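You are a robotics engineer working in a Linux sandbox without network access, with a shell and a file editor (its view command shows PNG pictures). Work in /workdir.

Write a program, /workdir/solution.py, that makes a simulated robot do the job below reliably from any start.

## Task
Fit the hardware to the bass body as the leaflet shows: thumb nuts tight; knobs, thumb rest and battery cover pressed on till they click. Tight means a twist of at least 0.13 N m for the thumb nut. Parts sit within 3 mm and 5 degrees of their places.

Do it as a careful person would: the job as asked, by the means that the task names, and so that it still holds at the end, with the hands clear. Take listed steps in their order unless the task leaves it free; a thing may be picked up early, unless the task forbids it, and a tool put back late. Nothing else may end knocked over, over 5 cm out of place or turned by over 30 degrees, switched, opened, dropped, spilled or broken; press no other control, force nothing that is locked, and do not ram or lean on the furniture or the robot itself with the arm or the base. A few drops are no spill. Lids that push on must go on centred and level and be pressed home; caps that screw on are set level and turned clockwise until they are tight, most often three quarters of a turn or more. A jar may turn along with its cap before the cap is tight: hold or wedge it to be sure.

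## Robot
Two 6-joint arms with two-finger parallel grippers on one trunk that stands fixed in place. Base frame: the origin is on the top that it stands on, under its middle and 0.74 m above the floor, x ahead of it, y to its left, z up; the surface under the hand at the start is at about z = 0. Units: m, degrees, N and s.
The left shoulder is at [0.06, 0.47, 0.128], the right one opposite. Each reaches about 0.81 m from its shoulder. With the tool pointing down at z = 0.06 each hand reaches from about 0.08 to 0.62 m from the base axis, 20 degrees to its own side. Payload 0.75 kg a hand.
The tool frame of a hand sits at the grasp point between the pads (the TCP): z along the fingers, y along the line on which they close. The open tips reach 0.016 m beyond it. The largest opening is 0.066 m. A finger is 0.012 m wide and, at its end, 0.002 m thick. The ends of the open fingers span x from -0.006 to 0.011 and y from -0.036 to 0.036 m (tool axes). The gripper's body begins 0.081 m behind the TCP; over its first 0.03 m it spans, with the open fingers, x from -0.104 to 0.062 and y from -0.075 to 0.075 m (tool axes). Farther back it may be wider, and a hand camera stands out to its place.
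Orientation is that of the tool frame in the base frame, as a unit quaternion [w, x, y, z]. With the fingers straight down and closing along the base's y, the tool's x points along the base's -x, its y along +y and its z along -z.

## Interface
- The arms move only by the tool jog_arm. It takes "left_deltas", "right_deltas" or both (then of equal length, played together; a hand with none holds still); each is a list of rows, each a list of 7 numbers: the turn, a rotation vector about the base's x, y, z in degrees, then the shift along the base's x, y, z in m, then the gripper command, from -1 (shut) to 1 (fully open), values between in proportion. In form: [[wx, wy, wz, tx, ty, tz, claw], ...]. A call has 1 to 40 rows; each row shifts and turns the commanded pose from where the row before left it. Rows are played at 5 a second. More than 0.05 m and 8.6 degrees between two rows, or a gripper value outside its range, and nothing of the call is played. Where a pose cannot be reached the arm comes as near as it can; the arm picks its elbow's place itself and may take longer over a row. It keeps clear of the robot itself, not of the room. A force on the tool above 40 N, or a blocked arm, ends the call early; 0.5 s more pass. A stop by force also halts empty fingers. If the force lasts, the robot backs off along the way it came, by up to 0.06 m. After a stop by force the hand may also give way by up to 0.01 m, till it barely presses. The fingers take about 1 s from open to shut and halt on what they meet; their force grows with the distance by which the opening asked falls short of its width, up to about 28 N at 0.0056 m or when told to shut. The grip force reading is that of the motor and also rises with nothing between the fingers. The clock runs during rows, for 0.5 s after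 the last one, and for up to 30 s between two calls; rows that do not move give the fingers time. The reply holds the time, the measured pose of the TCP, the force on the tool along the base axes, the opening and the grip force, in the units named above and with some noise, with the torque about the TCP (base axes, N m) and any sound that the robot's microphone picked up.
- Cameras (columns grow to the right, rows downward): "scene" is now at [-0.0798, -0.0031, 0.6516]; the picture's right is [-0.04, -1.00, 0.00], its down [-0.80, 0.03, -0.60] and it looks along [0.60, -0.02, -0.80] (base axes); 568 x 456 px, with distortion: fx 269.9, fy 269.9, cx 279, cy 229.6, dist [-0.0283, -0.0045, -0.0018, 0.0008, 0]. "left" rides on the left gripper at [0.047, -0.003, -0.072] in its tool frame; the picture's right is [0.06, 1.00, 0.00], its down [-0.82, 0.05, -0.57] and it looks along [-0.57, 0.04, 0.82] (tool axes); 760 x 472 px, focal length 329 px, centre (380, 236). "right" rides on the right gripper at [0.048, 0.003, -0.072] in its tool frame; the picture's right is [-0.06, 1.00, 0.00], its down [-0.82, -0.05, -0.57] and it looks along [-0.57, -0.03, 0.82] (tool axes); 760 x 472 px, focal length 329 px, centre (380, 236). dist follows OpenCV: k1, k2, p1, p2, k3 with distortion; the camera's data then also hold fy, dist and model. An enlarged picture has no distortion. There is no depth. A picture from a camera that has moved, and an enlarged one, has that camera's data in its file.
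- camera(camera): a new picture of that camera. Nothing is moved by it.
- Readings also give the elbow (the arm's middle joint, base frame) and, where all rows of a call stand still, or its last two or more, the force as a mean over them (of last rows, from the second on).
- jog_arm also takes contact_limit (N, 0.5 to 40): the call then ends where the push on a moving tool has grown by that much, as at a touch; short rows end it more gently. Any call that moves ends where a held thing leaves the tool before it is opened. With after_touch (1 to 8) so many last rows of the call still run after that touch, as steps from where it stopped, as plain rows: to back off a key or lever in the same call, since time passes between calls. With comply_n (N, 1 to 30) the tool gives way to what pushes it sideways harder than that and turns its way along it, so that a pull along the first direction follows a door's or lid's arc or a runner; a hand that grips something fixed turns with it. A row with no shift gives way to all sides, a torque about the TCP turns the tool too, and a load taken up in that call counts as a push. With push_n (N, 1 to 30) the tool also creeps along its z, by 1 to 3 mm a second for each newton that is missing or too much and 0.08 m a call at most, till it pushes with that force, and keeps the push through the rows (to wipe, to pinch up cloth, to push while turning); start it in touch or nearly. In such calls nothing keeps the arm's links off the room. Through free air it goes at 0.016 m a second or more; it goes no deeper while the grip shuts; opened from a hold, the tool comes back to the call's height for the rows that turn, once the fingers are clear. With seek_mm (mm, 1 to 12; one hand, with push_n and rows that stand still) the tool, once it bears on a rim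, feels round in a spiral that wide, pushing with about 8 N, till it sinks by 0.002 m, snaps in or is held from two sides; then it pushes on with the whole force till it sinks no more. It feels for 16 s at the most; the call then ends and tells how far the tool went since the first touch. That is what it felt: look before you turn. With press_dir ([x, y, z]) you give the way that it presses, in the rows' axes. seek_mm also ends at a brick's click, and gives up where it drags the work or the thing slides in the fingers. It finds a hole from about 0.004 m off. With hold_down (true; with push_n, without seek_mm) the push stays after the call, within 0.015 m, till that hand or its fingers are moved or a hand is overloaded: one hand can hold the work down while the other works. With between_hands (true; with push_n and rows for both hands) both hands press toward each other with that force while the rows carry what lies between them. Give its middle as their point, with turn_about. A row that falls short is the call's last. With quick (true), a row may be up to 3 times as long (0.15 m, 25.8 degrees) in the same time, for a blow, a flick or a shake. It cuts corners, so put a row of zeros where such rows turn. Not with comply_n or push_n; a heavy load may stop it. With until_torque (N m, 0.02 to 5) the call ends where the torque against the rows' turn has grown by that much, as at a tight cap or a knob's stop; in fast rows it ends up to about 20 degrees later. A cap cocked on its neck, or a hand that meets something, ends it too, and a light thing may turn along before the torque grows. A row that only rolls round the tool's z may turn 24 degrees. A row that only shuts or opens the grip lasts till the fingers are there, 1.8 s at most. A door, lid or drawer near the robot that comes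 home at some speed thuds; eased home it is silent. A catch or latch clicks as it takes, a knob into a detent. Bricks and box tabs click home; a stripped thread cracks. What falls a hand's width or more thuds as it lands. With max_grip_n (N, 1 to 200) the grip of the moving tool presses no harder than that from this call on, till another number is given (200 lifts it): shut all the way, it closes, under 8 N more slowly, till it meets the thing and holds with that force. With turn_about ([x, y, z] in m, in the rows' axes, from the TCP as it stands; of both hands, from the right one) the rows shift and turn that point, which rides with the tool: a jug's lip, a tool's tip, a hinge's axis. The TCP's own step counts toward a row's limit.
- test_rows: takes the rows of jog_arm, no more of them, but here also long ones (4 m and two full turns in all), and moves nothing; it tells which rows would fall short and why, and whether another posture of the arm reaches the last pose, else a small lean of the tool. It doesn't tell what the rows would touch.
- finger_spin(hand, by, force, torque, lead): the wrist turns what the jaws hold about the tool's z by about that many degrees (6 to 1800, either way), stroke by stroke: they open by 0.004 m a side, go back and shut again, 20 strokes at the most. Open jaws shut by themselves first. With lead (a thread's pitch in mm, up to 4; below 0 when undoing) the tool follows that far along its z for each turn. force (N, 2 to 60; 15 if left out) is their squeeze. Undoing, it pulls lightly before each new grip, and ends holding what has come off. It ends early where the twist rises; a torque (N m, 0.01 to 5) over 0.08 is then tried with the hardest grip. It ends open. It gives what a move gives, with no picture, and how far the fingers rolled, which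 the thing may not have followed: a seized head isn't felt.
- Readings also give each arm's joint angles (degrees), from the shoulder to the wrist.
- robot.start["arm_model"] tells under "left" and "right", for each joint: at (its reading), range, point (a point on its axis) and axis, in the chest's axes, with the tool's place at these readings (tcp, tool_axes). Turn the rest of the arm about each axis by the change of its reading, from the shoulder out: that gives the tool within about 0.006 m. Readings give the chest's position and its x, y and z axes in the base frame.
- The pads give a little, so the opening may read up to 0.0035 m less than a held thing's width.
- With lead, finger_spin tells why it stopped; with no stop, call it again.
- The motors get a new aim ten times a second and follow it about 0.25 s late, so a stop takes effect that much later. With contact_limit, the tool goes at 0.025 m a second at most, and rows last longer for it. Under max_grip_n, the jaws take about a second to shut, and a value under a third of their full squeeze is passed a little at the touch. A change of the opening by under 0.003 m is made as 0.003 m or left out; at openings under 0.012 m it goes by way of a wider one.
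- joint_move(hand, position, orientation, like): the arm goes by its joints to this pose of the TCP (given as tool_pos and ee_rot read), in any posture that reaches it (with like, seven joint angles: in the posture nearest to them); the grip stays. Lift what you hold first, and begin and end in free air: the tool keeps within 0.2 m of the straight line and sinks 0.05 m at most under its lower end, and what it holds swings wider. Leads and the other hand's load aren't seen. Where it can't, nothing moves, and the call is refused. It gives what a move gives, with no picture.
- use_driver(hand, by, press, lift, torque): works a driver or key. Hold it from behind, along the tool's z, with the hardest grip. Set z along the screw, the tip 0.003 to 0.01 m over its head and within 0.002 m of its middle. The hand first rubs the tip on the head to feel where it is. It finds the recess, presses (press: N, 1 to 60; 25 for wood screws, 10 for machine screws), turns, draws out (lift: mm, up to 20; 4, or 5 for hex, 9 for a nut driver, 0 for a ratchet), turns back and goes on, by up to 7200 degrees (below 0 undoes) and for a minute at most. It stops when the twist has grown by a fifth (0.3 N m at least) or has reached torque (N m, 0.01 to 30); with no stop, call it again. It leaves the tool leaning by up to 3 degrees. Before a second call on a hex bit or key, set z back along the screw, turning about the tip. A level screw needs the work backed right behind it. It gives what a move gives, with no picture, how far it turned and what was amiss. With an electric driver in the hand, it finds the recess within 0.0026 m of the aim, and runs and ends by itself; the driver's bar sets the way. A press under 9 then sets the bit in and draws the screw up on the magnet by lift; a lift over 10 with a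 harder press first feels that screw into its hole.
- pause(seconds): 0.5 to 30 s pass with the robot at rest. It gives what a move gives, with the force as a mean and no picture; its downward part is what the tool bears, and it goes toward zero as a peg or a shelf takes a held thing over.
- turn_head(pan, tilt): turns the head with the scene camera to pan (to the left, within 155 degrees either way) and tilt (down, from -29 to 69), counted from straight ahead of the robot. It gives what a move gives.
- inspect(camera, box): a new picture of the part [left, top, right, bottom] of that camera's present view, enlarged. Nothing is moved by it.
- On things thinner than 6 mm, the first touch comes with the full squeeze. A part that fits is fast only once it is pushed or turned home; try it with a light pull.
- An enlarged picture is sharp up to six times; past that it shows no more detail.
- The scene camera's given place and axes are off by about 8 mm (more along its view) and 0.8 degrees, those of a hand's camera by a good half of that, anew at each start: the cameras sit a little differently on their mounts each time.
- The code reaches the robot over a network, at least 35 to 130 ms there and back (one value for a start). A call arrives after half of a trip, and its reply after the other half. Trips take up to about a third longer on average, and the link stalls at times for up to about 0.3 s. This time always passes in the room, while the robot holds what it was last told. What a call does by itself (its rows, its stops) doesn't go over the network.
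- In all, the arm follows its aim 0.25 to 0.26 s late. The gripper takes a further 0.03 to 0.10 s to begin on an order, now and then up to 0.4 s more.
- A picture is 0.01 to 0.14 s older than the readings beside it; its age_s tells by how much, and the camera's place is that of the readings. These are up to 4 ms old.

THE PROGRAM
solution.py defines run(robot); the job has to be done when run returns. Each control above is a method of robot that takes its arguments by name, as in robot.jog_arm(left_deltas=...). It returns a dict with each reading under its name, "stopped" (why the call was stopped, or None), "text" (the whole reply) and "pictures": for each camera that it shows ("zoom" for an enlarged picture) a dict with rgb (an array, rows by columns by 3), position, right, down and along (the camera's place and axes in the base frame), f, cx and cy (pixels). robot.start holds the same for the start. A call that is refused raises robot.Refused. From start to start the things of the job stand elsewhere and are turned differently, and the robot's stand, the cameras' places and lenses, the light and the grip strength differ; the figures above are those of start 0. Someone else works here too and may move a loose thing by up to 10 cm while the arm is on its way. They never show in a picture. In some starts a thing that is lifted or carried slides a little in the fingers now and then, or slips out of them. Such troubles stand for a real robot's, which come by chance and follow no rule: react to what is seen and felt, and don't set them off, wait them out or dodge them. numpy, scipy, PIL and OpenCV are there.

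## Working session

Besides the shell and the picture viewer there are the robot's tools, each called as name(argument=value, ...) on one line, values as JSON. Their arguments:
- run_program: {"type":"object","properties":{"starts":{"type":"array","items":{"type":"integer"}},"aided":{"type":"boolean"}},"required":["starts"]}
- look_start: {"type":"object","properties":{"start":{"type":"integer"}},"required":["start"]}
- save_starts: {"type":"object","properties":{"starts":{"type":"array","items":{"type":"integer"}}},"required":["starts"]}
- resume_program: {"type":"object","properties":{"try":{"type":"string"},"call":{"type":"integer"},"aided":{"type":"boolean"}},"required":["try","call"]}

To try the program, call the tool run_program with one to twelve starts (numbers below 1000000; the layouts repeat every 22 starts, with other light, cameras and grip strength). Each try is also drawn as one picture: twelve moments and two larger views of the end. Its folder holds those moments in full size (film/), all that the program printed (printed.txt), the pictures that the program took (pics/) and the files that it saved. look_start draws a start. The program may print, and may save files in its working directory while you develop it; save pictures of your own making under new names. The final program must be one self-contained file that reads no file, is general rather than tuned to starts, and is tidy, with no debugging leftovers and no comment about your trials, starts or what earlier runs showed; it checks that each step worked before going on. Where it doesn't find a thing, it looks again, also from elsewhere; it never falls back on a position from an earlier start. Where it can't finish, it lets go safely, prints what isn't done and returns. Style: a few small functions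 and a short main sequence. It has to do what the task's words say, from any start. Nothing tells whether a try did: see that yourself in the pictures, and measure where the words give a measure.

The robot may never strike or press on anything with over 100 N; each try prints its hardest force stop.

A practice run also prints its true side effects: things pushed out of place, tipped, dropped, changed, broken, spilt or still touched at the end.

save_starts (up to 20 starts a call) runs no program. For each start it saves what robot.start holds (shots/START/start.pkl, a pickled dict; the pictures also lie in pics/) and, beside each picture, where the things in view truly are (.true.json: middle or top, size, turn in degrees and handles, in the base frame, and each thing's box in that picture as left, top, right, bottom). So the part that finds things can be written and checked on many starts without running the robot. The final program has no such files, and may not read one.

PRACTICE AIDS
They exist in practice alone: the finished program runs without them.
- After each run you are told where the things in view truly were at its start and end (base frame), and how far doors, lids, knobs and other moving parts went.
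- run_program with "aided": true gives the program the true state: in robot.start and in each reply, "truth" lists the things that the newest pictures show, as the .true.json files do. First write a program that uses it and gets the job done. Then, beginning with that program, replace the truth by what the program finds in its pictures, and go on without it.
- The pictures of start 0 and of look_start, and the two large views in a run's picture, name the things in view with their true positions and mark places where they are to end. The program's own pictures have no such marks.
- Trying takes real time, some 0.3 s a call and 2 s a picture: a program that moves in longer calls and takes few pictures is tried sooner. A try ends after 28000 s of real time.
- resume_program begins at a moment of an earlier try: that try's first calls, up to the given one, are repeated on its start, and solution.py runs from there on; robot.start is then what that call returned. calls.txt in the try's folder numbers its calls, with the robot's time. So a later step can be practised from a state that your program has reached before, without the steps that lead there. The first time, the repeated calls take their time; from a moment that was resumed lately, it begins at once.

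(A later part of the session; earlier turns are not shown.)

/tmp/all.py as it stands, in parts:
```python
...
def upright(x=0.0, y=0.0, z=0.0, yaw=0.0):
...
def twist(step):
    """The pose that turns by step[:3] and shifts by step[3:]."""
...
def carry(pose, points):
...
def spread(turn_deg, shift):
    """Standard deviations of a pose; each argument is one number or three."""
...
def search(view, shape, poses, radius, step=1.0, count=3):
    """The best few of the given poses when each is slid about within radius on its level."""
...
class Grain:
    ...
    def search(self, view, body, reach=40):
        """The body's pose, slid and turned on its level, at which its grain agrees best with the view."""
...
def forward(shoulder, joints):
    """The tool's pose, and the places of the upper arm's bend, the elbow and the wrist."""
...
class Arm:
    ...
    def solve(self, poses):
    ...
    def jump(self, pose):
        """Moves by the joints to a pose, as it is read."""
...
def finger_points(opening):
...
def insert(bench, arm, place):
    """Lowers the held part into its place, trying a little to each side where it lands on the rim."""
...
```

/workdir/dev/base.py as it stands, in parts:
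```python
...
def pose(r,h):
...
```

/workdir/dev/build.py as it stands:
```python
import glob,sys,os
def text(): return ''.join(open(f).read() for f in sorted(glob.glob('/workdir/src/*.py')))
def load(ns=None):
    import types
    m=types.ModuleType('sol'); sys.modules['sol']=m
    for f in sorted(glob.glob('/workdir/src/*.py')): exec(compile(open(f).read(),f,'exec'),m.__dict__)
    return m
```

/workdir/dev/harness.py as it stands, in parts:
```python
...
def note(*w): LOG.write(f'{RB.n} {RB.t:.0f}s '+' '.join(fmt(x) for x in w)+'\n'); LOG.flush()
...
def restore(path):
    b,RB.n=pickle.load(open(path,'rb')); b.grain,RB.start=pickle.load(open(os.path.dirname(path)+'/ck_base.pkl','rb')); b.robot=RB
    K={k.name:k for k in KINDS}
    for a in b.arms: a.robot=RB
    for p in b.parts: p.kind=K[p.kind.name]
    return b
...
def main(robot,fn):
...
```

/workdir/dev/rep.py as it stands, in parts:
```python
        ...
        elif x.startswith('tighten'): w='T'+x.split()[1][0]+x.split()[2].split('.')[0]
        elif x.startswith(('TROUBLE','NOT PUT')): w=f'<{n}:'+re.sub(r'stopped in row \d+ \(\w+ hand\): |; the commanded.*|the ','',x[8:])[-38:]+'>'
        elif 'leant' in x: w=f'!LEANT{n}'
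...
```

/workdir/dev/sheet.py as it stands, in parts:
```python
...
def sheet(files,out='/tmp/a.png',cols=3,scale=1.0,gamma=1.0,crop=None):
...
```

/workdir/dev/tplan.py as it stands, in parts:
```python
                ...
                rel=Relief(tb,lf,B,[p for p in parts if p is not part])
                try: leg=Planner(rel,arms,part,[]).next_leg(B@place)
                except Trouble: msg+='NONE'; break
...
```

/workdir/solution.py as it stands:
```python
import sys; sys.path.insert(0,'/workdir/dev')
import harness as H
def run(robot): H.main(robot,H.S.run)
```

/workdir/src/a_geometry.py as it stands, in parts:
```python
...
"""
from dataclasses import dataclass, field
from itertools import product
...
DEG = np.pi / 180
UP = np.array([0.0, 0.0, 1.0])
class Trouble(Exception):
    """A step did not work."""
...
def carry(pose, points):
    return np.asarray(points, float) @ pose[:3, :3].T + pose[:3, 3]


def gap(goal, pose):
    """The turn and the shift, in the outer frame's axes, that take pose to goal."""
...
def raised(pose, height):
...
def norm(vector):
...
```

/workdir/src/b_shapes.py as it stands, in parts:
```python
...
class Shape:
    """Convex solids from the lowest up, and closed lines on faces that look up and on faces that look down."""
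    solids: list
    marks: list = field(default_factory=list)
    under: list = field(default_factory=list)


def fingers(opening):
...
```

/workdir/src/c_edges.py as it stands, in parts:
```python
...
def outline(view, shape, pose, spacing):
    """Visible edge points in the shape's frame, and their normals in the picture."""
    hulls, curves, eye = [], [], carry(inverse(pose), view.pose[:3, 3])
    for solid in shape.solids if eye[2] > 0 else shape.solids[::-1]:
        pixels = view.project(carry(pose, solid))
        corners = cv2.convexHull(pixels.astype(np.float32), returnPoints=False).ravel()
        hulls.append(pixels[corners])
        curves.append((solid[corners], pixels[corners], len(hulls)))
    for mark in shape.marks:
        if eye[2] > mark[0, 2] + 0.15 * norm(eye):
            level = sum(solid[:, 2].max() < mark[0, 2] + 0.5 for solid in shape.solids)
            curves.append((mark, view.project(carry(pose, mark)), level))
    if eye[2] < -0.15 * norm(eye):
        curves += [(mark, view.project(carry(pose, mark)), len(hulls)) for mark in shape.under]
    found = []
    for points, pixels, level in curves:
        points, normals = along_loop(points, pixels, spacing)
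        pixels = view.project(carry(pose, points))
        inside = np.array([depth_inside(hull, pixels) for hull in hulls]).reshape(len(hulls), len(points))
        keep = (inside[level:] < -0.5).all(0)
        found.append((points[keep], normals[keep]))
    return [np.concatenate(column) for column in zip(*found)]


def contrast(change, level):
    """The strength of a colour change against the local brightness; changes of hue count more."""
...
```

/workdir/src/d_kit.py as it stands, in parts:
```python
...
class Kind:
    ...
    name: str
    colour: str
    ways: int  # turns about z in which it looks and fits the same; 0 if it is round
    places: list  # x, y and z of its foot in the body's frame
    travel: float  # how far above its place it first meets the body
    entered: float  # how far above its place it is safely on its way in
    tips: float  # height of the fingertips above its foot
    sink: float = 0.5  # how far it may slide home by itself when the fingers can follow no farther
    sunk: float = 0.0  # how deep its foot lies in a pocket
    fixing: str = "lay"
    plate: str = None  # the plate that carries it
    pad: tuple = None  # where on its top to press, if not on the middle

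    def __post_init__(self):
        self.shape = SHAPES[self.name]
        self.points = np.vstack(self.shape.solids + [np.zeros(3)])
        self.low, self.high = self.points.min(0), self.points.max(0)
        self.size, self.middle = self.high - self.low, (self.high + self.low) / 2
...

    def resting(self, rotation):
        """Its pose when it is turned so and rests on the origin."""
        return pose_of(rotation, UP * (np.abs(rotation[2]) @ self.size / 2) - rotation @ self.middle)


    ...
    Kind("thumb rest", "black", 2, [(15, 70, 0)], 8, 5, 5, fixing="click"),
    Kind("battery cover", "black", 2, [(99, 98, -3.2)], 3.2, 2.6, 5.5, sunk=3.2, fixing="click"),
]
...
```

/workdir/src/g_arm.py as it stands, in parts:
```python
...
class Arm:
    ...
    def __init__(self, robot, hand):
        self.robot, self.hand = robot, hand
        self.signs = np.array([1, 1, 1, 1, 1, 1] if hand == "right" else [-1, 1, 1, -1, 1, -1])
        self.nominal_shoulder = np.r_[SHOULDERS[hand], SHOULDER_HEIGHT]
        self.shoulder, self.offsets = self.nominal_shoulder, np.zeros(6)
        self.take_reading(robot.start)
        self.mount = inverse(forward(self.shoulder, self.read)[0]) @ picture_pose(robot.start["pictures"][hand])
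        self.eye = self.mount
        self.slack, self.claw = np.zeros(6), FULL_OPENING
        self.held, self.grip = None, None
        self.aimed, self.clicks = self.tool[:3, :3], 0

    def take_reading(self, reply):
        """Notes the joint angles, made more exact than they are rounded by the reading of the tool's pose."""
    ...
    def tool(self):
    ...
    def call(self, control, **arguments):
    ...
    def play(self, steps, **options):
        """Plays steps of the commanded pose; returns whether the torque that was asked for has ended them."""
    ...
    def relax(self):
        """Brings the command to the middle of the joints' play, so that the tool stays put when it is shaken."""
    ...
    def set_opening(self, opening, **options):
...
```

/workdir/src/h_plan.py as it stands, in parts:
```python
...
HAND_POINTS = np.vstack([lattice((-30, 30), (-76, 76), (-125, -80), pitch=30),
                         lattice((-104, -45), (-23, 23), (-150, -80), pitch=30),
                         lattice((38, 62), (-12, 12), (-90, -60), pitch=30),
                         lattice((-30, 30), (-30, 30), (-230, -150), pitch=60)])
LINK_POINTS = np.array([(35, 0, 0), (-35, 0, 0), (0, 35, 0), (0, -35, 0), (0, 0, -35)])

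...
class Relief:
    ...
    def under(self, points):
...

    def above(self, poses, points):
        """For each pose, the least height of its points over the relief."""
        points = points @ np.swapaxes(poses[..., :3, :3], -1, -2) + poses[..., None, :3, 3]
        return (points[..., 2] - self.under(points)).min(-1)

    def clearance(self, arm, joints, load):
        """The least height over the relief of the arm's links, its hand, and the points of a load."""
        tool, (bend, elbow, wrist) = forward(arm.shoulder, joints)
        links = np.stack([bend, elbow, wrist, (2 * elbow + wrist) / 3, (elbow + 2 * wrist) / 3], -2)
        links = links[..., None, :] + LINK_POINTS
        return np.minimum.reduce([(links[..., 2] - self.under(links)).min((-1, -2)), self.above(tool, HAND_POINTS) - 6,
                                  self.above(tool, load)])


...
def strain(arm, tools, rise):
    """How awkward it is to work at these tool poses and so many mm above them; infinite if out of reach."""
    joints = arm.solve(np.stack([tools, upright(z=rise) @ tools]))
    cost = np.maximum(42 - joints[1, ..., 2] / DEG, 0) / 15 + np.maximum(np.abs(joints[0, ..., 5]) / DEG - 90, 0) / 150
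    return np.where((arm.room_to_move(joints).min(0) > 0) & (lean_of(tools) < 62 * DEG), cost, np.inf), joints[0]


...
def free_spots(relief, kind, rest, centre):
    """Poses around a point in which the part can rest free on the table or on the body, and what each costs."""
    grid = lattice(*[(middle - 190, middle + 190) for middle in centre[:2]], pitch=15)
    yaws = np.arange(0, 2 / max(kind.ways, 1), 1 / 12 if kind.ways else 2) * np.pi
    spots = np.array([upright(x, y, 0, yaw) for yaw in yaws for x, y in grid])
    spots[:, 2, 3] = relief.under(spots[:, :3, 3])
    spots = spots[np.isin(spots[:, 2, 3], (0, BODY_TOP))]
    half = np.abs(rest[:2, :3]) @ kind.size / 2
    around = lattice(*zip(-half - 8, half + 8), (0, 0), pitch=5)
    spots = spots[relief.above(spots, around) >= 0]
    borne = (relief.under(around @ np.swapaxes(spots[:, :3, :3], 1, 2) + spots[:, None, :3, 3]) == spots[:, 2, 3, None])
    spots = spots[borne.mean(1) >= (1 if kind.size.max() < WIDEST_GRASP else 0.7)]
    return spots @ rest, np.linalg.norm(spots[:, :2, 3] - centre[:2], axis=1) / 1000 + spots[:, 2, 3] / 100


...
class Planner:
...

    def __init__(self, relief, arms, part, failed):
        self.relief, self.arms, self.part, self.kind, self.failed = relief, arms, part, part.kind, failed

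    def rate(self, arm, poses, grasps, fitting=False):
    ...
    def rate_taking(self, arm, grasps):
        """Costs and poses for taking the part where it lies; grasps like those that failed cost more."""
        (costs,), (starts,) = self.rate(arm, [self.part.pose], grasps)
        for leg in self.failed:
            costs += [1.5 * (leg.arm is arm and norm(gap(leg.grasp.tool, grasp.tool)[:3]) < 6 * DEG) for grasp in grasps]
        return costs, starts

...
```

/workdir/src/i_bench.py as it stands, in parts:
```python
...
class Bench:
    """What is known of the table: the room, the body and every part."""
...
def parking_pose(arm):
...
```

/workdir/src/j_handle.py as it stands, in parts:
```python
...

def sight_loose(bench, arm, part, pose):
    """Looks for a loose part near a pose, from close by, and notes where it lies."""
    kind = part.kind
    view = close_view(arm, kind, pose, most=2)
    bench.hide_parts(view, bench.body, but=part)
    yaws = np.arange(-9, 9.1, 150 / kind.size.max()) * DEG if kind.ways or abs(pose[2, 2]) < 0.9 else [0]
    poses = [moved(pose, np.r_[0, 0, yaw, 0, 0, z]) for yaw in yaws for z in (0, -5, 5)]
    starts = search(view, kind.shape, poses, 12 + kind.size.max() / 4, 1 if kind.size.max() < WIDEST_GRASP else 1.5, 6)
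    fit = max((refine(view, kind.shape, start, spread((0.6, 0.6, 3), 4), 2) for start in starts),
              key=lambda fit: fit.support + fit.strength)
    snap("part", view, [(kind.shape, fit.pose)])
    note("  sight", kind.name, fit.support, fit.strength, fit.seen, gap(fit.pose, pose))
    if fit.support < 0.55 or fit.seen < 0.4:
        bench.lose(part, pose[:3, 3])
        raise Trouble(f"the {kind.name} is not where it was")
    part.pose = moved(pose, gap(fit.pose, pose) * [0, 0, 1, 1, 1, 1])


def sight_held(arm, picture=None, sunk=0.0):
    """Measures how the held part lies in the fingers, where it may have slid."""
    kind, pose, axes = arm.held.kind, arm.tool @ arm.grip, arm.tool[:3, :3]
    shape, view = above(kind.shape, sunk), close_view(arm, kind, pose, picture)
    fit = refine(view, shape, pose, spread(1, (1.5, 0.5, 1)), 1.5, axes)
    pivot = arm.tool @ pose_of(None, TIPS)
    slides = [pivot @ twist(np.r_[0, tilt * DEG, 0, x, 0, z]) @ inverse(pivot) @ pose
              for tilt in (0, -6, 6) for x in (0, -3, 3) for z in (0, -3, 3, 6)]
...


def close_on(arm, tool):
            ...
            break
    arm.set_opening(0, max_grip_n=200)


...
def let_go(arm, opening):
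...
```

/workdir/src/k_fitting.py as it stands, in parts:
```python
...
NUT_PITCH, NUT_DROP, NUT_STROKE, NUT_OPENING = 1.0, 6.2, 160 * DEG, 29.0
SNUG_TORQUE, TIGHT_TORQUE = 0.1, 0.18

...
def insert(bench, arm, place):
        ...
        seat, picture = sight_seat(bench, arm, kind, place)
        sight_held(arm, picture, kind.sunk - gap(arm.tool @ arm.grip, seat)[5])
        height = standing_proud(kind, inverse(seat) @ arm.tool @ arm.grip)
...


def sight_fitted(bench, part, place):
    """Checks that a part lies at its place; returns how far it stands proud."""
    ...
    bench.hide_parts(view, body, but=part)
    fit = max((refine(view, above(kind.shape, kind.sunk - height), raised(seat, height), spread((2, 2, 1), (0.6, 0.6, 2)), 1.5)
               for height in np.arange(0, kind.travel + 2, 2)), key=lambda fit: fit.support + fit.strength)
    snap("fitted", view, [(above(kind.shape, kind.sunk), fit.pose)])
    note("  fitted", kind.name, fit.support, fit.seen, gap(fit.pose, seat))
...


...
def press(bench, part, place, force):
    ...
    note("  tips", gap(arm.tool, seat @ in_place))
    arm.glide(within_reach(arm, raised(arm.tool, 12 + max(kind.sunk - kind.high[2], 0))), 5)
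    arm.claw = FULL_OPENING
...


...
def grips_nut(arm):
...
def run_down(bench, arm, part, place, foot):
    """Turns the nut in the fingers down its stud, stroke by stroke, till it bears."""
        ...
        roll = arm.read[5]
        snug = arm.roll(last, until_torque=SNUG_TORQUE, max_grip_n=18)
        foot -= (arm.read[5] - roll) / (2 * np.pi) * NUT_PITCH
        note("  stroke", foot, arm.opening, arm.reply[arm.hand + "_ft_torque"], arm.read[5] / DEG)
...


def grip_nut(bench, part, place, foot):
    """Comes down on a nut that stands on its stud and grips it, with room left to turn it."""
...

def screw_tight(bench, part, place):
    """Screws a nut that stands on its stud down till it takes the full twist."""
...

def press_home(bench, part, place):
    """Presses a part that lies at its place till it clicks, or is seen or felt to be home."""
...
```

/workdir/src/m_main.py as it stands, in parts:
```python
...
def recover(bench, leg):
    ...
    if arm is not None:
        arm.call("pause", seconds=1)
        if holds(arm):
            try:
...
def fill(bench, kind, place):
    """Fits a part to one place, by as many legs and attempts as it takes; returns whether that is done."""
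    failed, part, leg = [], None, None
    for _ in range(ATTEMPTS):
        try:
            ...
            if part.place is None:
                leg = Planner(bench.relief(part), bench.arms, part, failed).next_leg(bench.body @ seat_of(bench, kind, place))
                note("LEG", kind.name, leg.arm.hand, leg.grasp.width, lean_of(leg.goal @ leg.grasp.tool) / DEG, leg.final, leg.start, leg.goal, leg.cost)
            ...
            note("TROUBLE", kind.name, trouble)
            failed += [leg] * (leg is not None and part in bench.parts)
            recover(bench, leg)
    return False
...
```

```bash
cd /workdir; sed -n '/^def exp/,$p' runs/020_start26/solution.py | cut -c1-240; grep -v -E 'TRUTH| body ' runs/020_start26/log.txt | sed 's/stud in tool//; s/aim-read \[[^]]*\]//; s/axis \[[^]]*\]//; s/; the commanded.*//' | cut -c1-150 | head -50
```

```text
def exp(rb):
    b=restore('/workdir/runs/019_start26/ck_nut_tight.pkl'); arm=b.arms[1]; part=arm.held; k=part.kind; place=k.places[2]; goal=b.body@place
    st(arm,goal,'start')
    arm.play(np.zeros((5,6))); st(arm,goal,'rest')
    for tq in (0.2,0.35):
        r=arm.call('finger_spin',hand=arm.hand,by=120,force=15,torque=tq,lead=1.0); st(arm,goal,'spun'); B,v=b.sight_body(arm); truth(k,goal); goal=B@place
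    arm.claw=29
    for i in range(2):
        arm.play(np.zeros((5,6))); st(arm,goal,'open')
        want=goal[:3,3]+UP*(9+15.5); miss=want-arm.tool[:3,3]; arm.play([np.r_[0,0,0,0.7*miss]]+[np.zeros(6)]*2); st(arm,goal,'corr')
    arm.claw=0; arm.play(np.zeros((6,6)),max_grip_n=200); st(arm,goal,'shut')
    for i in range(8):
        arm.play(roll(arm,3*DEG)+[np.zeros(6)]*2); st(arm,goal,'wind')
    arm.look(); truth(k,goal)
def run(robot): H.main(robot,exp)
222 0s      start q6 21.41  [-1.73  0.67 24.51]   open 19.50 F [-5.5, -5.7, -0.5] T [0.11, -0.06, -0.1] g 15.60
223 467s      rest q6 21.27  [-1.97  0.51 24.6 ]   open 19.50 F [-4.5, -5.6, -0.1] T [0.13, -0.09, 0.02] g 15.30
224 495s    > finger_spin the twist at the wrist rose to the torque asked for {'fingers rolled': 49.0, 'strokes': 3}
224 495s      spun q6 94.73  [ 0.82  1.65 27.39]   open 50.90 F [-4.5, -4.5, -1.7] T [0.12, -0.1, 0.01] g 0.00
226 520s    > finger_spin the grip shut on nothing {'fingers rolled': 37.0, 'strokes': 1}
226 520s      spun q6 170.20  [-4.07  6.41 26.77]   open 0.00 F [1.1, 1.1, 1.4] T [0.01, 0.06, -0.04] g 17.70
228 522s      open q6 170.20  [-13.66   7.5   26.68]   open 29.10 F [3.4, 4.4, 1.2] T [-0.1, 0.14, -0.01] g 0.10
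229 523s      corr q6 169.81  [-6.56  5.63 21.45]   open 29.10 F [8.4, 10.6, 3.8] T [-0.02, 0.16, -0.06] g 0.70
230 525s      open q6 169.81  [-6.36  5.53 21.45]   open 29.10 F [8.1, 9.9, 4.7] T [-0.03, 0.13, -0.05] g 0.00
231 526s      corr q6 169.49  [-2.1   2.97 21.59]   open 29.10 F [8.2, 10.6, 3.9] T [-0.03, 0.13, -0.01] g 0.70
232 528s      shut q6 169.29  [-1.55  1.03 21.7 ]   open 18.90 F [5.4, 8.2, 0.0] T [-0.14, 0.08, 0.04] g 33.10
233 529s      wind q6 171.11  [-1.33  1.12 21.66]   open 19.20 F [7.5, 10.2, 2.7] T [-0.14, 0.08, 0.19] g 32.90
234 531s      wind q6 173.93  [-1.39  1.1  21.63]   open 19.20 F [9.2, 11.2, 3.3] T [-0.12, 0.1, 0.24] g 32.80
235 531s    > jog_arm None {'right hand out of reach, approached as far as the arm can': 'row 1 (row 1: joint 6 at its end (1 is at the shoulder); sho
235 531s      wind q6 174.33  [-0.9   1.13 21.74]   open 19.20 F [-3.0, -2.9, 0.2] T [0.25, -0.26, 0.21] g 32.80
236 533s      wind q6 174.53  [-0.32  0.98 21.81]   open 19.20 F [-3.0, 0.3, -0.1] T [0.02, -0.28, 0.19] g 33.20
237 534s      wind q6 174.61  [-0.3   1.01 21.87]   open 19.20 F [-2.5, 1.5, -0.2] T [-0.12, -0.3, 0.19] g 33.00
238 535s      wind q6 174.70  [ 0.06  1.   21.91]   open 19.20 F [-4.8, -0.4, -0.6] T [-0.17, -0.25, 0.14] g 33.20
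239 536s      wind q6 174.72  [ 0.03  1.02 21.95]   open 19.20 F [-5.7, -1.4, 0.2] T [-0.06, -0.34, 0.21] g 33.20
240 537s      wind q6 174.75  [ 0.22  1.07 21.93]   open 19.20 F [-4.9, 0.1, -0.5] T [-0.09, -0.3, 0.14] g 32.80
```

```bash
cd /workdir; cp solution.py /tmp/full.py; cat > solution.py <<'E'
import sys; sys.path.insert(0,'/workdir/dev')
import harness as H
from harness import *
def exp(rb):
    b=Bench(rb); out=[]
    for a in b.arms: a.jump(parking_pose(a))
    a=b.arms[1]; P=parking_pose(a); q0=a.solve(P)
    for z,lean,bear in ((5,0,50),(5,20,50),(60,0,50),(130,0,50),(5,0,0)):
      for roll in range(-150,151,30):
        for d in range(230,90,-1000):
            R=upright(yaw=bear*DEG)@twist(np.r_[0,lean*DEG,0,0,0,0])@upright(yaw=roll*DEG)@FINGERS_DOWN
            def T(d):
                t=R.copy(); t[:3,3]=np.r_[a.shoulder[:2]+d*np.array([np.cos(bear*DEG),np.sin(bear*DEG)]),z]-15.5*R[:3,2]; return t
            q1=a.solve(T(260)); ps=[forward(a.shoulder,q0+s*(q1-q0))[0] for s in np.linspace(0,1,7)]+[T(d) for d in range(250,80,-5)]
            rows=[list(gap(y,x)/spread(1,1000))+[1] for x,y in zip(ps,ps[1:])]
            r=rb.test_rows(right_deltas=rows); out.append((z,lean,bear,roll,ps,r['text']))
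    pickle.dump(out,open('tr.pkl','wb')); print(out[0][-1][:600])
def run(robot): H.main(robot,exp)
E
```

```text
(no output)
```

run_program(starts=[0], aided=true)

```text
start 0: the program ran to its end; ended at 9 s after 57 calls; force stops 0; side effects: none; picture: runs/023_start0/film.png
truly, at the start (base frame, m): bass body middle [0.379, 0.005, 0.028], turned -90.0 degrees; pickup middle [0.262, 0.397, 0.014], turned -105.0 degrees; pickup middle [0.397, 0.438, 0.014], turned 21.0 degrees; preamp module middle [0.596, 0.351, 0.009], turned -68.0 degrees; block battery middle [0.57, 0.476, 0.009], turned -88.0 degrees; bridge plate middle [0.384, -0.313, 0.006], turned -78.0 degrees; saddle middle [0.358, -0.389, 0.009], turned -141.0 degrees; saddle middle [0.319, -0.449, 0.009], turned -68.0 degrees; saddle middle [0.493, -0.273, 0.009], turned 152.0 degrees; saddle middle [0.319, -0.553, 0.009], turned 113.0 degrees; control plate middle [0.103, -0.216, 0.016], turned -54.0 degrees; battery cover middle [0.664, 0.175, 0.006], turned 88.0 degrees; thumb rest middle [0.292, 0.265, 0.008], turned -115.0 degrees; dome knob middle [0.159, 0.258, 0.009], turned 24.0 degrees; dome knob middle [0.34, 0.247, 0.009], turned -77.0 degrees; dome knob middle [0.655, 0.408, 0.009], turned 101.0 degrees
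truly, at the end (base frame, m): bass body middle [0.379, 0.005, 0.028], turned -90.0 degrees; pickup middle [0.262, 0.397, 0.014], turned -105.0 degrees; pickup middle [0.397, 0.438, 0.014], turned 21.0 degrees; preamp module middle [0.596, 0.351, 0.009], turned -68.0 degrees; block battery middle [0.57, 0.476, 0.009], turned -88.0 degrees; bridge plate middle [0.384, -0.313, 0.006], turned -78.0 degrees; saddle middle [0.358, -0.389, 0.009], turned -141.0 degrees; saddle middle [0.319, -0.449, 0.009], turned -68.0 degrees; saddle middle [0.493, -0.273, 0.009], turned 152.0 degrees; saddle middle [0.319, -0.553, 0.009], turned 113.0 degrees; control plate middle [0.103, -0.216, 0.016], turned -54.0 degrees; battery cover middle [0.664, 0.175, 0.006], turned 88.0 degrees; thumb rest middle [0.292, 0.265, 0.008], turned -115.0 degrees; dome knob middle [0.159, 0.258, 0.009], turned 24.0 degrees; dome knob middle [0.34, 0.247, 0.009], turned -77.0 degrees; dome knob middle [0.655, 0.408, 0.009], turned 101.0 degrees
right hand would fall short: row 28, 29, 30, 31, 32, 33, 34, 35, 36, 37, 38, 39, 40 (row 28: the arm would meet the robot's body; short by 0.006 m and 0.0 degrees; no clear posture reaches the last pose from here)
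calls 57 robot s 3.6 real 24 cpu 1
```

```bash
cd /workdir; cp /tmp/full.py solution.py; python3 - <<'E'
import sys,re; sys.path.insert(0,'/workdir/dev')
from dv import *
O=pickle.load(open('runs/023_start0/tr.pkl','rb')); sh_=np.r_[SHOULDERS['right'],128]; last=None
for z,lean,bear,roll,ps,t in O:
    m=re.search(r'row (\d+): ([^;]*)',t)
    if (z,lean,bear)!=last: print('\n',z,lean,bear,end=': '); last=(z,lean,bear)
    if not m: print(roll,'ok',end=' | '); continue
    i=int(m[1]); d=250-5*(i-7); P=carry(ps[i-1],np.vstack([HAND_POINTS,finger_points(66)])); r=np.hypot(*(P[:,:2]-sh_[:2]).T); j=r.argmin()
    print(roll,d,m[2][-6:],f'r{r[j]:.0f} z{P[j,2]:.0f}',end=' | ')
E
```

```text
 5 0 50: -150 145 s body r58 z170 | -120 175 s body r100 z146 | -90 170 s body r99 z146 | -60 175 s body r100 z146 | -30 160 s body r107 z110 | 0 130 s body r74 z110 | 30 145 s body r93 z110 | 60 175 s body r100 z146 | 90 170 s body r99 z146 | 120 175 s body r100 z146 | 150 160 s body r71 z170 | 
 5 20 50: -150 120 s body r70 z129 | -120 145 s body r107 z122 | -90 145 s body r111 z121 | -60 150 s body r112 z122 | -30 135 s body r112 z96 | 0 110 s body r83 z97 | 30 120 s body r97 z96 | 60 145 s body r107 z122 | 90 145 s body r111 z121 | 120 150 s body r112 z122 | 150 135 s body r84 z129 | 
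 60 0 50: -150 125 s body r43 z226 | -120 150 s body r75 z200 | -90 155 s body r84 z200 | -60 155 s body r80 z200 | -30 140 s body r88 z166 | 0 120 s body r64 z166 | 30 130 s body r78 z166 | 60 150 s body r75 z200 | 90 155 s body r84 z200 | 120 155 s body r80 z200 | 150 140 s body r54 z226 | 
 130 0 50: -150 ok | -120 ok | -90 ok | -60 ok | -30 ok | 0 ok | 30 ok | 60 ok | 90 ok | 120 ok | 150 ok | 
 5 0 0: -150 155 s body r67 z170 | -120 165 s body r90 z146 | -90 165 s body r94 z146 | -60 170 s body r95 z146 | -30 160 s body r107 z110 | 0 135 s body r79 z110 | 30 155 s body r102 z110 | 60 165 s body r90 z146 | 90 165 s body r94 z146 | 120 170 s body r95 z146 | 150 160 s body r71 z170 | 
```

```bash
cd /workdir; for r in 022_start0 022_start29; do grep -B0 -A1 -E 'jog_arm stopped' runs/$r/log.txt | grep -E 'stroke' | cut -c1-80; grep -E 'fitted' runs/$r/log.txt | cut -d' ' -f5- | cut -c1-80 | awk '{printf "%s; ", $0} NR%2==0{print ""}'; done | head -40; grep -E 'aimed|pushed|  IN|OUT' runs/022_start29/log.txt | awk '$1>=569 && $1<=700' | cut -c1-120
```

```text
302 616s   stroke 0.10 19.40 [-0.18, 0.02, -0.09] 31.71
384 770s   stroke 3.55 20.20 [-0.03, -0.01, -0.02] -5.19
451 897s   stroke 0.11 19.40 [-0.13, 0.11, -0.11] 39.49
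fitted battery 0.93 1.00 [-1.02  0.01 -0.24] [ 0.03 -0.61 -1.7 ]; fitted battery 0.92 1.00 [0.6  1.85 0.3 ] [ 0.15  0.45 -1.73]; 
fitted preamp 0.73 1.00 [0.02 3.31 0.06] [-1.48 -0.1  18.49]; fitted preamp 0.71 1.00 [1.06 3.48 0.43] [1.42 0.38 3.71]; 
fitted pickup 0.92 0.86 [0.15 0.01 0.05] [ 0.54 -0.35  0.05]; fitted pickup 0.91 0.89 [-0.22 -0.03 -0.07] [ 0.68  0.52 -0.09]; 
fitted control plate 0.77 0.72 [ 0.36 -0.46 -0.01] [-0.27 -0.05 -0.93]; fitted bridge plate 0.81 0.84 [ 0.   -0.38  0.  ] [-0.01  0.6  -0.7 ]; 
fitted thumb nut 0.87 1.00 [-0.2   0.07 -0.05] [-0.07 -0.06  0.08]; fitted thumb nut 0.88 1.00 [-0.23  0.07  0.03] [-0.12  0.03  0.09]; 
fitted thumb nut 0.87 1.00 [ 0.03 -0.56 -0.01] [-0.43 -0.2   2.55]; fitted thumb nut 0.86 1.00 [ 0.15 -0.19  0.03] [-0.33 -0.11  1.04]; 
fitted thumb nut 0.86 1.00 [ 0.17 -0.1  -0.03] [-0.42 -0.11  0.97]; fitted thumb nut 0.87 1.00 [-0.51 -0.21 -0.06] [-0.01  0.12 -0.18]; 
fitted thumb nut 0.85 1.00 [-0.32 -0.04 -0.07] [-0.07  0.04  0.26]; 301 607s   stroke 0.03 19.50 [0.08, -0.04, -0.08] 52.87
383 769s   stroke 0.11 12.90 [-0.12, -0.07, -0.06] 38.69
524 1052s   stroke 0.26 19.90 [-0.04, -0.02, 0.0] -27.00
fitted battery 0.84 1.00 [-0.36 -1.54 -0.07] [0.57 0.81 1.05]; fitted battery 0.92 1.00 [-0.52 -0.37  0.04] [0.41 0.2  0.89]; 
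fitted preamp 0.77 1.00 [ 1.02  0.36 -0.28] [-0.56  0.1   0.39]; fitted preamp 0.73 1.00 [9.52 0.57 0.07] [-0.1   1.41  2.06]; 
fitted pickup 0.95 0.86 [-0.2   0.41  0.1 ] [ 0.39  0.12 -0.01]; fitted pickup 0.96 0.86 [-0.09  0.23 -0.05] [ 0.01 -0.46  0.02]; 
fitted control plate 0.80 0.65 [-0.08  0.05 -0.2 ] [-0.28 -0.25 -0.11]; fitted bridge plate 0.73 0.81 [0.22 1.46 0.45] [-0.23  0.56 -0.86]; 
fitted thumb nut 0.89 1.00 [ 0.2  -0.09 -0.01] [ 0.19  0.16 -0.05]; fitted thumb nut 0.89 1.00 [ 0.07 -0.41  0.01] [0.28 0.15 0.43]; 
fitted thumb nut 0.90 1.00 [ 0.04 -0.06 -0.06] [0.21 0.37 0.06]; fitted thumb nut 0.85 1.00 [-0.69 -0.11 -0.01] [ 0.2  -0.1   0.44]; 
fitted thumb nut 0.83 1.00 [-0.35  0.19  0.01] [0.02 0.39 1.72]; fitted thumb nut 0.86 1.00 [ 0.24 -0.35 -0.04] [0.25 0.4  0.47]; 
fitted thumb nut 0.87 1.00 [ 0.21  0.08 -0.11] [-0.36 -0.82 -0.31]; fitted thumb nut 0.89 1.00 [ 0.15 -0.47  0.09] [-0.   -0.22  0.49]; 
fitted saddle 0.92 1.00 [0.25 0.25 0.13] [ 0.13 -0.27  0.77]; fitted saddle 0.90 0.76 [-4.34 -0.91 -0.05] [-0.01 -1.64 -0.47]; 
fitted saddle 0.96 0.74 [ 0.14 -0.03  0.05] [-0.44 -0.12  0.29]; fitted saddle 0.96 0.77 [ 0.32 -0.51 -0.03] [-0.52 -0.06  0.19]; 
fitted knob 0.82 1.00 [-0.61  0.8  -0.03] [ 0.34 -0.09  0.51]; fitted knob 0.82 1.00 [-0.63  1.1   0.  ] [ 0.36 -0.28 -0.04]; 
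fitted knob 0.82 1.00 [-0.29  0.28  0.01] [0.36 0.03 1.08]; fitted knob 0.81 1.00 [-0.25  0.5  -0.01] [ 0.27 -0.18 -0.71]; 
fitted knob 0.80 1.00 [-1.45  0.15  0.01] [ 0.23 -0.07 -0.01]; fitted knob 0.79 1.00 [-0.8   0.07 -0.09] [ 0.12 -0.41 -0.88]; 
fitted thumb rest 0.83 1.00 [ 0.54 -0.22 -0.03] [ 0.33 -0.31  1.45]; fitted thumb rest 0.79 1.00 [ 0.05 -0.35  0.19] [0.3  0.11 0.07]; 
fitted battery cover 0.86 1.00 [-0.33 -0.65 -0.02] [ 0.51 -0.07 -0.64]; fitted battery cover 0.86 1.00 [-0.28 -0.93 -0.1 ] [ 0.26  0.12 -0.07]; 
584 1155s   aimed (0, 0) [-0.2  -0.1  -0.01] [ 0.34 -0.02 -0.69]
585 1156s   pushed [0.28 0.09 0.02] [-0.42  0.04  0.16] [0.0, 1.8, 1.9]
588 1157s   OUT 4.85 [-3.43 -0.24  0.14] [ 0.46 -2.7   4.42]
597 1176s   aimed (0, 0) [0.22 0.09 0.32] [-0.2  -0.11  0.39]
598 1178s   pushed [ 0.14 -0.21 -0.26] [-0.27  1.26  2.1 ] [1.1, 7.8, 14.5]
601 1179s   OUT 6.07 [-5.16 -0.87 -0.37] [-0.1  -1.23  5.31]
614 1208s   aimed (0.6, 0) [ 0.27 -0.07  0.19] [0.33 0.11 1.37]
615 1209s   pushed [-0.07 -0.01 -0.17] [-0.14  0.2   0.43] [0.4, 1.0, 5.3]
618 1210s   IN 2.99 [-2.11  0.53  0.2 ] [-0.   -1.6   2.57]
643 1262s   aimed (0, 0) [ 0.01 -0.18 -0.22] [ 0.28 -0.11 -0.53]
644 1264s   pushed [0.08 0.04 0.22] [-0.64 -0.05  0.26] [0.4, 1.9, 9.1]
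647 1265s   IN 2.95 [-2.26  0.49  0.27] [-0.39 -1.8   2.51]
686 1354s   aimed (0, 0) [-0.02 -0.02  0.05] [0.15 0.08 0.42]
687 1356s   pushed [ 0.09 -0.14  0.01] [-0.59  0.09  0.5 ] [-0.3, 0.9, 10.5]
690 1357s   IN 3.18 [-2.36 -0.06  0.18] [-0.18 -1.94  2.86]
```

```bash
cd /workdir; python3 - <<'E'
import sys,cv2,glob; sys.path.insert(0,'/workdir/dev')
from sheet import sheet
f=[glob.glob(f'runs/022_start29/snap_{n:04d}_held.jpg')[0] for n in (588,601,618,647)]
f+=sorted(glob.glob('runs/022_start0/snap_*fitted.jpg'))[1:4]+sorted(glob.glob('runs/022_start29/snap_*fitted.jpg'))[2:4]+sorted(glob.glob('runs/022_start29/snap_*fitted.jpg'))[17:18]+sorted(glob.glob('runs/022_start0/snap_*fitted.jpg'))[10:12]
sheet([cv2.imread(x)[:,:,::-1] for x in f],cols=4)
E
grep -E 'held|TRUTH' runs/022_start29/log.txt | awk '$1>=575 && $1<=650' | cut -c1-150
```

```text
580 1146s   held 0.96 0.96 0.80 [ 0.3  -0.6   0.05] [-0.41 -0.01  0.04] [ 0.34 -0.64  0.05] [-0.4  -0.01 -0.02]
588 1157s   held 0.86 0.88 0.78 [-0.09  3.99  0.03] [ 3.52 -0.29 -4.43] [-0.08  2.6   0.02] [ 2.23  0.02 -2.77]
590 1160s   held 0.80 0.87 0.78 [0.28 3.01 0.21] [ 2.56 -0.31 -3.2 ] [-0.05 -7.38 -0.08] [-5.99  0.1   7.17]
601 1179s   held 0.83 0.84 0.80 [0.2  5.27 0.18] [ 2.68  0.15 -2.76] [0.55 5.9  0.45] [ 3.    0.07 -3.06]
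603 1181s   held 0.96 0.96 0.80 [0.05 0.85 0.04] [ 0.5   0.01 -0.52] [0.05 0.87 0.04] [ 0.5   0.01 -0.52]
618 1210s   held 0.89 0.89 0.79 [-0.54  2.09 -0.35] [ 1.77  0.01 -2.16] [-1.03  2.33 -0.67] [ 1.88  0.13 -2.27]
622 1215s   TRUTH [160.  50.  53.] -176.00 0 [45. 62.]
633 1238s   held 0.96 0.96 0.81 [ 0.19 -0.68  0.06] [ 0.26  0.04 -0.4 ] [ 0.32 -0.74  0.13] [ 0.28  0.01 -0.47]
647 1265s   held 0.88 0.89 0.79 [-0.35  2.4  -0.08] [ 1.9  -0.09 -2.25] [-0.77  2.62 -0.34] [ 1.98  0.04 -2.31]
```

View /tmp/a.png

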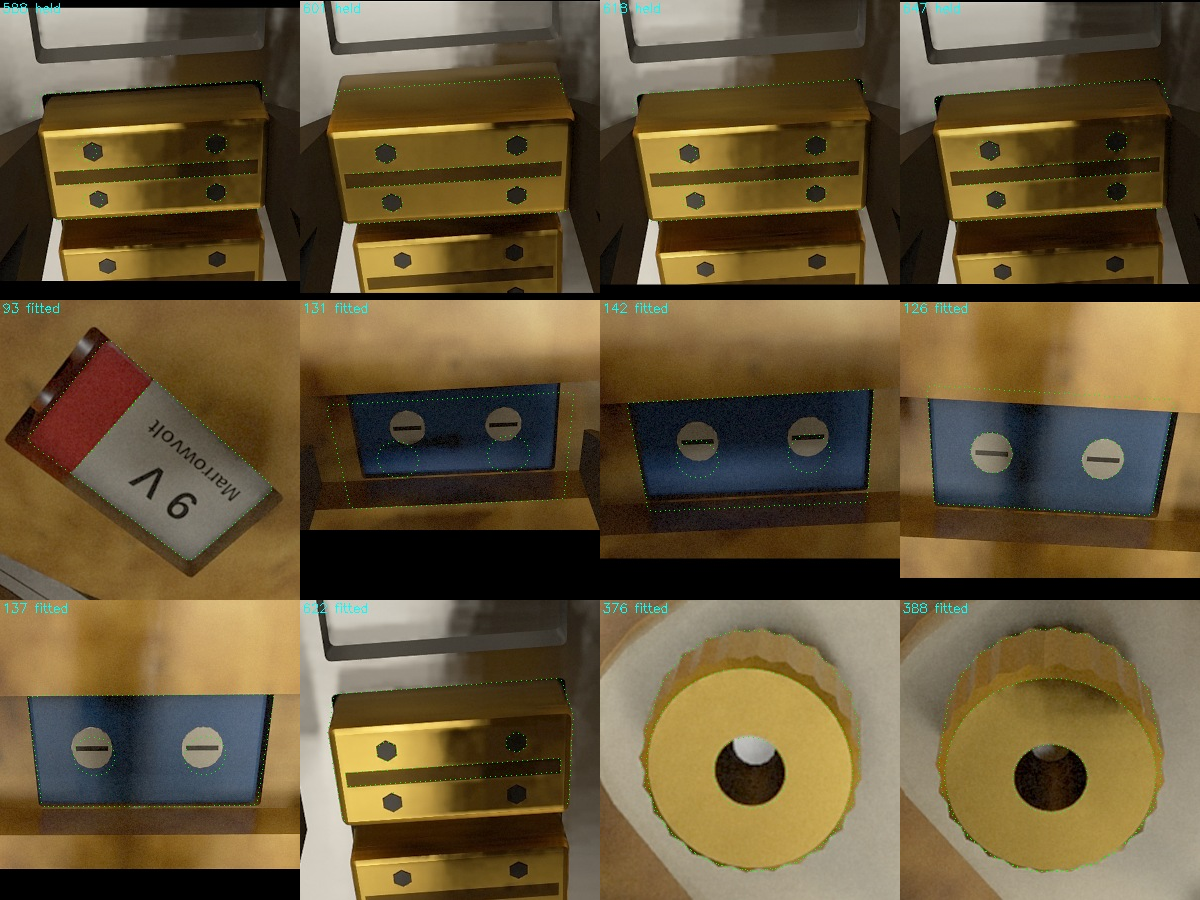

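```bash
cd /workdir; python3 - <<'E'
def sub(f,*pairs):
    s=open('src/'+f).read()
    for a,b in zip(pairs[::2],pairs[1::2]):
        assert a in s,(f,a); s=s.replace(a,b)
    open('src/'+f,'w').write(s)
def cut(f,a,b,new):
    s=open('src/'+f).read(); i=s.index(a); j=s.index(b,i) if b else len(s); open('src/'+f,'w').write(s[:i]+new+s[j:])
open('dev/ed.py','w').write('''def sub(f,*pairs):
    s=open('/workdir/src/'+f).read()
    for a,b in zip(pairs[::2],pairs[1::2]):
        assert a in s,(f,a); s=s.replace(a,b)
    open('/workdir/src/'+f,'w').write(s)
def cut(f,a,b,new):
    s=open('/workdir/src/'+f).read(); i=s.index(a); j=s.index(b,i) if b else len(s); open('/workdir/src/'+f,'w').write(s[:i]+new+s[j:])
''')
sub('a_geometry.py','from dataclasses import dataclass, field','from dataclasses import dataclass, field, replace')
sub('b_shapes.py','''    under: list = field(default_factory=list)
''','''    under: list = field(default_factory=list)
    mouth: np.ndarray = None  # a corner of the mouth of the pocket that it is sunk in
''')
sub('c_edges.py','''        keep = (inside[level:] < -0.5).all(0)
''','''        keep = (inside[level:] < -0.5).all(0)
        if shape.mouth is not None:
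            depth = shape.mouth[2] - points[:, 2:]
            crossing = points + (eye - points) * depth / (eye[2] - points[:, 2:])
            keep &= (depth[:, 0] < -1.5) | (np.abs(crossing[:, :2]) < shape.mouth[:2] - 1).all(1)
''')
sub('d_kit.py','''    sunk: float = 0.0  # how deep its foot lies in a pocket
''','''    pocket: tuple = None  # length and width of its pocket's mouth, and how far below that its foot lies
''','sunk=21','pocket=(49.4, 27.4, 21)','sunk=32','pocket=(107, 28, 32)','sunk=14','pocket=(39, 101, 14)',
'sunk=7','pocket=(30.8, 14.8, 7)','sunk=3.2','pocket=(49.4, 27.4, 3.2)',
'''    def resting(self''','''    def showing(self, height):
        """Its shape when it stands so high above its place."""
        if self.pocket is None:
            return self.shape
        return replace(self.shape, mouth=np.multiply(self.pocket, (0.5, 0.5, 1)) - height * UP)

    def resting(self''')
cut('j_handle.py','def above(','def sight_loose','')
sub('j_handle.py','def sight_held(arm, picture=None, sunk=0.0):','def sight_held(arm, picture=None, height=100.0):',
'''lies in the fingers, where it may have slid."""''','''lies in the fingers, where it may have slid; height is that above its place."""''',
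'above(kind.shape, sunk), close_view','kind.showing(height), close_view',
'''            break
    arm.set_opening(0, max_grip_n=200)''','''            break
    if norm(gap(tool, arm.tool)[3:]) > 4:
        raise Trouble("the hand does not get there")
    arm.set_opening(0, max_grip_n=200)''')
sub('k_fitting.py','sight_held(arm, picture, kind.sunk - gap(arm.tool @ arm.grip, seat)[5])','sight_held(arm, picture, gap(arm.tool @ arm.grip, seat)[5])',
'above(kind.shape, kind.sunk - height)','kind.showing(height)','above(kind.shape, kind.sunk)','kind.showing(0)',
'raised(arm.tool, 12 + max(kind.sunk - kind.high[2], 0))','raised(arm.tool, 12 + max(-carry(place, kind.pad)[2], 0))',
'''        snug = arm.roll(last, until_torque=SNUG_TORQUE, max_grip_n=18)
''','''        free = foot > 0.6 + (last - roll) / (2 * np.pi) * NUT_PITCH
        snug = arm.roll(last, (23.5 if free else 8.1) * DEG, until_torque=SNUG_TORQUE, max_grip_n=18 if free else 200)
''','SNUG_TORQUE, TIGHT_TORQUE = 0.1, 0.18','SNUG_TORQUE, TIGHT_TORQUE = 0.1, 0.2')
cut('k_fitting.py','def screw_tight','def press_home','''def wind_up(arm):
    """Turns the gripped nut by small steps; returns whether it has borne the full twist at rest."""
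    arm.relax()
    twists = []
    while len(twists) < 12 and max(twists, default=0) < TIGHT_TORQUE + 0.02 and grips_nut(arm):
        arm.play([np.r_[arm.aimed[:, 2] * 1.5 * DEG, 0, 0, 0]] + [np.zeros(6)] * 3)
        twists.append(-arm.tool[:3, 2] @ arm.reply[arm.hand + "_ft_torque"])
    note("  tighten", max(twists) > TIGHT_TORQUE - 0.02, len(twists), np.round(twists, 2), arm.opening)
    return max(twists) > TIGHT_TORQUE - 0.02


def screw_tight(bench, part, place):
    """Screws a nut that stands on its stud down till it takes the full twist."""
    for _ in range(5):
        foot = sight_fitted(bench, part, place)
        arm = grip_nut(bench, part, place, foot)
        tight = wind_up(arm)
        if not tight:
            run_down(bench, arm, part, place, foot + 1)
        let_go(arm, NUT_OPENING + 3)
        if tight and sight_fitted(bench, part, place) < 3:
            return
    raise Trouble("the thumb nut does not get tight")


''')
sub('h_plan.py','''LINK_POINTS = np.array([(35, 0, 0), (-35, 0, 0), (0, 35, 0), (0, -35, 0), (0, 0, -35)])''',
'''LINK_POINTS = (np.array([(1, 0, 0), (-1, 0, 0), (0, 1, 0), (0, -1, 0), (0, 0, -1)])
               * np.array([60, 50, 35, 35, 35])[:, None, None])''',
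'''        return np.minimum.reduce([(links[..., 2] - self.under(links)).min((-1, -2)), self.above(tool, HAND_POINTS) - 6,
                                  self.above(tool, load)])''',
'''        hand = carry(tool, HAND_POINTS)
        off_shoulder = (np.linalg.norm(hand[..., :2] - arm.shoulder[:2], axis=-1)
                        - np.interp(hand[..., 2], (160, 230, 270), (115, 88, 0)))
        return np.minimum.reduce([(links[..., 2] - self.under(links)).min((-1, -2)), off_shoulder.min(-1),
                                  (hand[..., 2] - self.under(hand)).min(-1) - 6, self.above(tool, load)])''',
'''        points = points @ np.swapaxes(poses[..., :3, :3], -1, -2) + poses[..., None, :3, 3]
''','''        points = carry(poses, points)
''','''around @ np.swapaxes(spots[:, :3, :3], 1, 2) + spots[:, None, :3, 3]''','carry(spots, around)',
'''    return np.where((arm.room_to_move''','''    for mishap in arm.mishaps:
        alike = np.sum(tools[..., :3, :3] * mishap[:3, :3], (-1, -2)) > 1 + 2 * np.cos(25 * DEG)
        cost += 1.5 * (alike & (np.linalg.norm(tools[..., :3, 3] - mishap[:3, 3], axis=-1) < 60))
    return np.where((arm.room_to_move''',
'''def __init__(self, relief, arms, part, failed):
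        self.relief, self.arms, self.part, self.kind, self.failed = relief, arms, part, part.kind, failed''',
'''def __init__(self, relief, arms, part):
        self.relief, self.arms, self.part, self.kind = relief, arms, part, part.kind''',
'''        """Costs and poses for taking the part where it lies; grasps like those that failed cost more."""
        (costs,), (starts,) = self.rate(arm, [self.part.pose], grasps)
        for leg in self.failed:
            costs += [1.5 * (leg.arm is arm and norm(gap(leg.grasp.tool, grasp.tool)[:3]) < 6 * DEG) for grasp in grasps]
        return costs, starts''','''        """Costs and poses for taking the part where it lies."""
        return [rated[0] for rated in self.rate(arm, [self.part.pose], grasps)]''')
sub('a_geometry.py','''    return np.asarray(points, float) @ pose[:3, :3].T + pose[:3, 3]''','''    """Points moved by a pose, or by each of several."""
    shift = pose[:3, 3] if pose.ndim == 2 else pose[..., None, :3, 3]
    return np.asarray(points, float) @ np.swapaxes(pose[..., :3, :3], -1, -2) + shift''')
sub('g_arm.py','''        self.aimed, self.clicks = self.tool[:3, :3], 0
''','''        self.aimed, self.clicks = self.tool[:3, :3], 0
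        self.mishaps = []  # tool poses at which a step has failed
''')
sub('m_main.py','''    failed, part, leg = [], None, None
''','''    part = leg = None
    for arm in bench.arms:
        arm.mishaps = []
''','bench.arms, part, failed)','bench.arms, part)','''            failed += [leg] * (leg is not None and part in bench.parts)
''','','''        arm.call("pause", seconds=1)
''','''        arm.mishaps.append(arm.tool)
        arm.call("pause", seconds=1)
''')
E
sed -i 's/Planner(rel,arms,part,\[\])/Planner(rel,arms,part)/' dev/tplan.py; sed -i 's/    for a in b.arms: a.robot=RB$/    for a in b.arms: a.robot=RB; a.mishaps=[]/' dev/harness.py
cd dev; cp /tmp/p1.txt /tmp/p1o.txt;  cp /tmp/p2.txt /tmp/p2o.txt; (python3 tplan.py 22 23 24 25 26 27 > /tmp/p1.txt 2>&1 &  python3 tplan.py 28 29 30 31 32 33 > /tmp/p2.txt 2>&1; wait); cat /tmp/p1o.txt /tmp/p2o.txt | tr ' ' '\n' | grep : > /tmp/o; cat /tmp/p1.txt /tmp/p2.txt | tr ' ' '\n' | grep : > /tmp/n; diff /tmp/o /tmp/n | grep '[<>]'; grep -c NONE /tmp/n; grep -n "^def exp" -A3 /dev/null; python3 - <<'E'
import pickle
L=pickle.load(open('/workdir/runs/022_start0/log.pkl','rb'))
print(L[313][2]['right_ee_rot'])
E
```

```text
< tht:R0,R0,R0,R0,
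> tht:R0,R0,R0,R16R0,
< tht:R0,R0,R0,R0,
> tht:R0,R0,R0,R16R0,
< pip:L0,L0R0,
> pip:L0,L32R0,
< sae:R0,R0,R0,R0,
> sae:R0,R0,R0,R0R0,
< bre:R0,
> bre:R16,
< coe:R0,
> coe:R16R0,
< coe:R0,
> coe:NONE,
< sae:R0,R24R0,R0,R0,
> sae:R16,R24R0,R0,R0,
< pip:L0,L0,
> pip:L24L0,L0,
< coe:R0,
> coe:R8,
< coe:R0,
> coe:R40R0,
< sae:R8,R0L4,R0L0,R0L0,
> sae:R8,R24L4,R0L0,R0L0,
1
[-0.013, -0.241, 0.97, -0.004]
```

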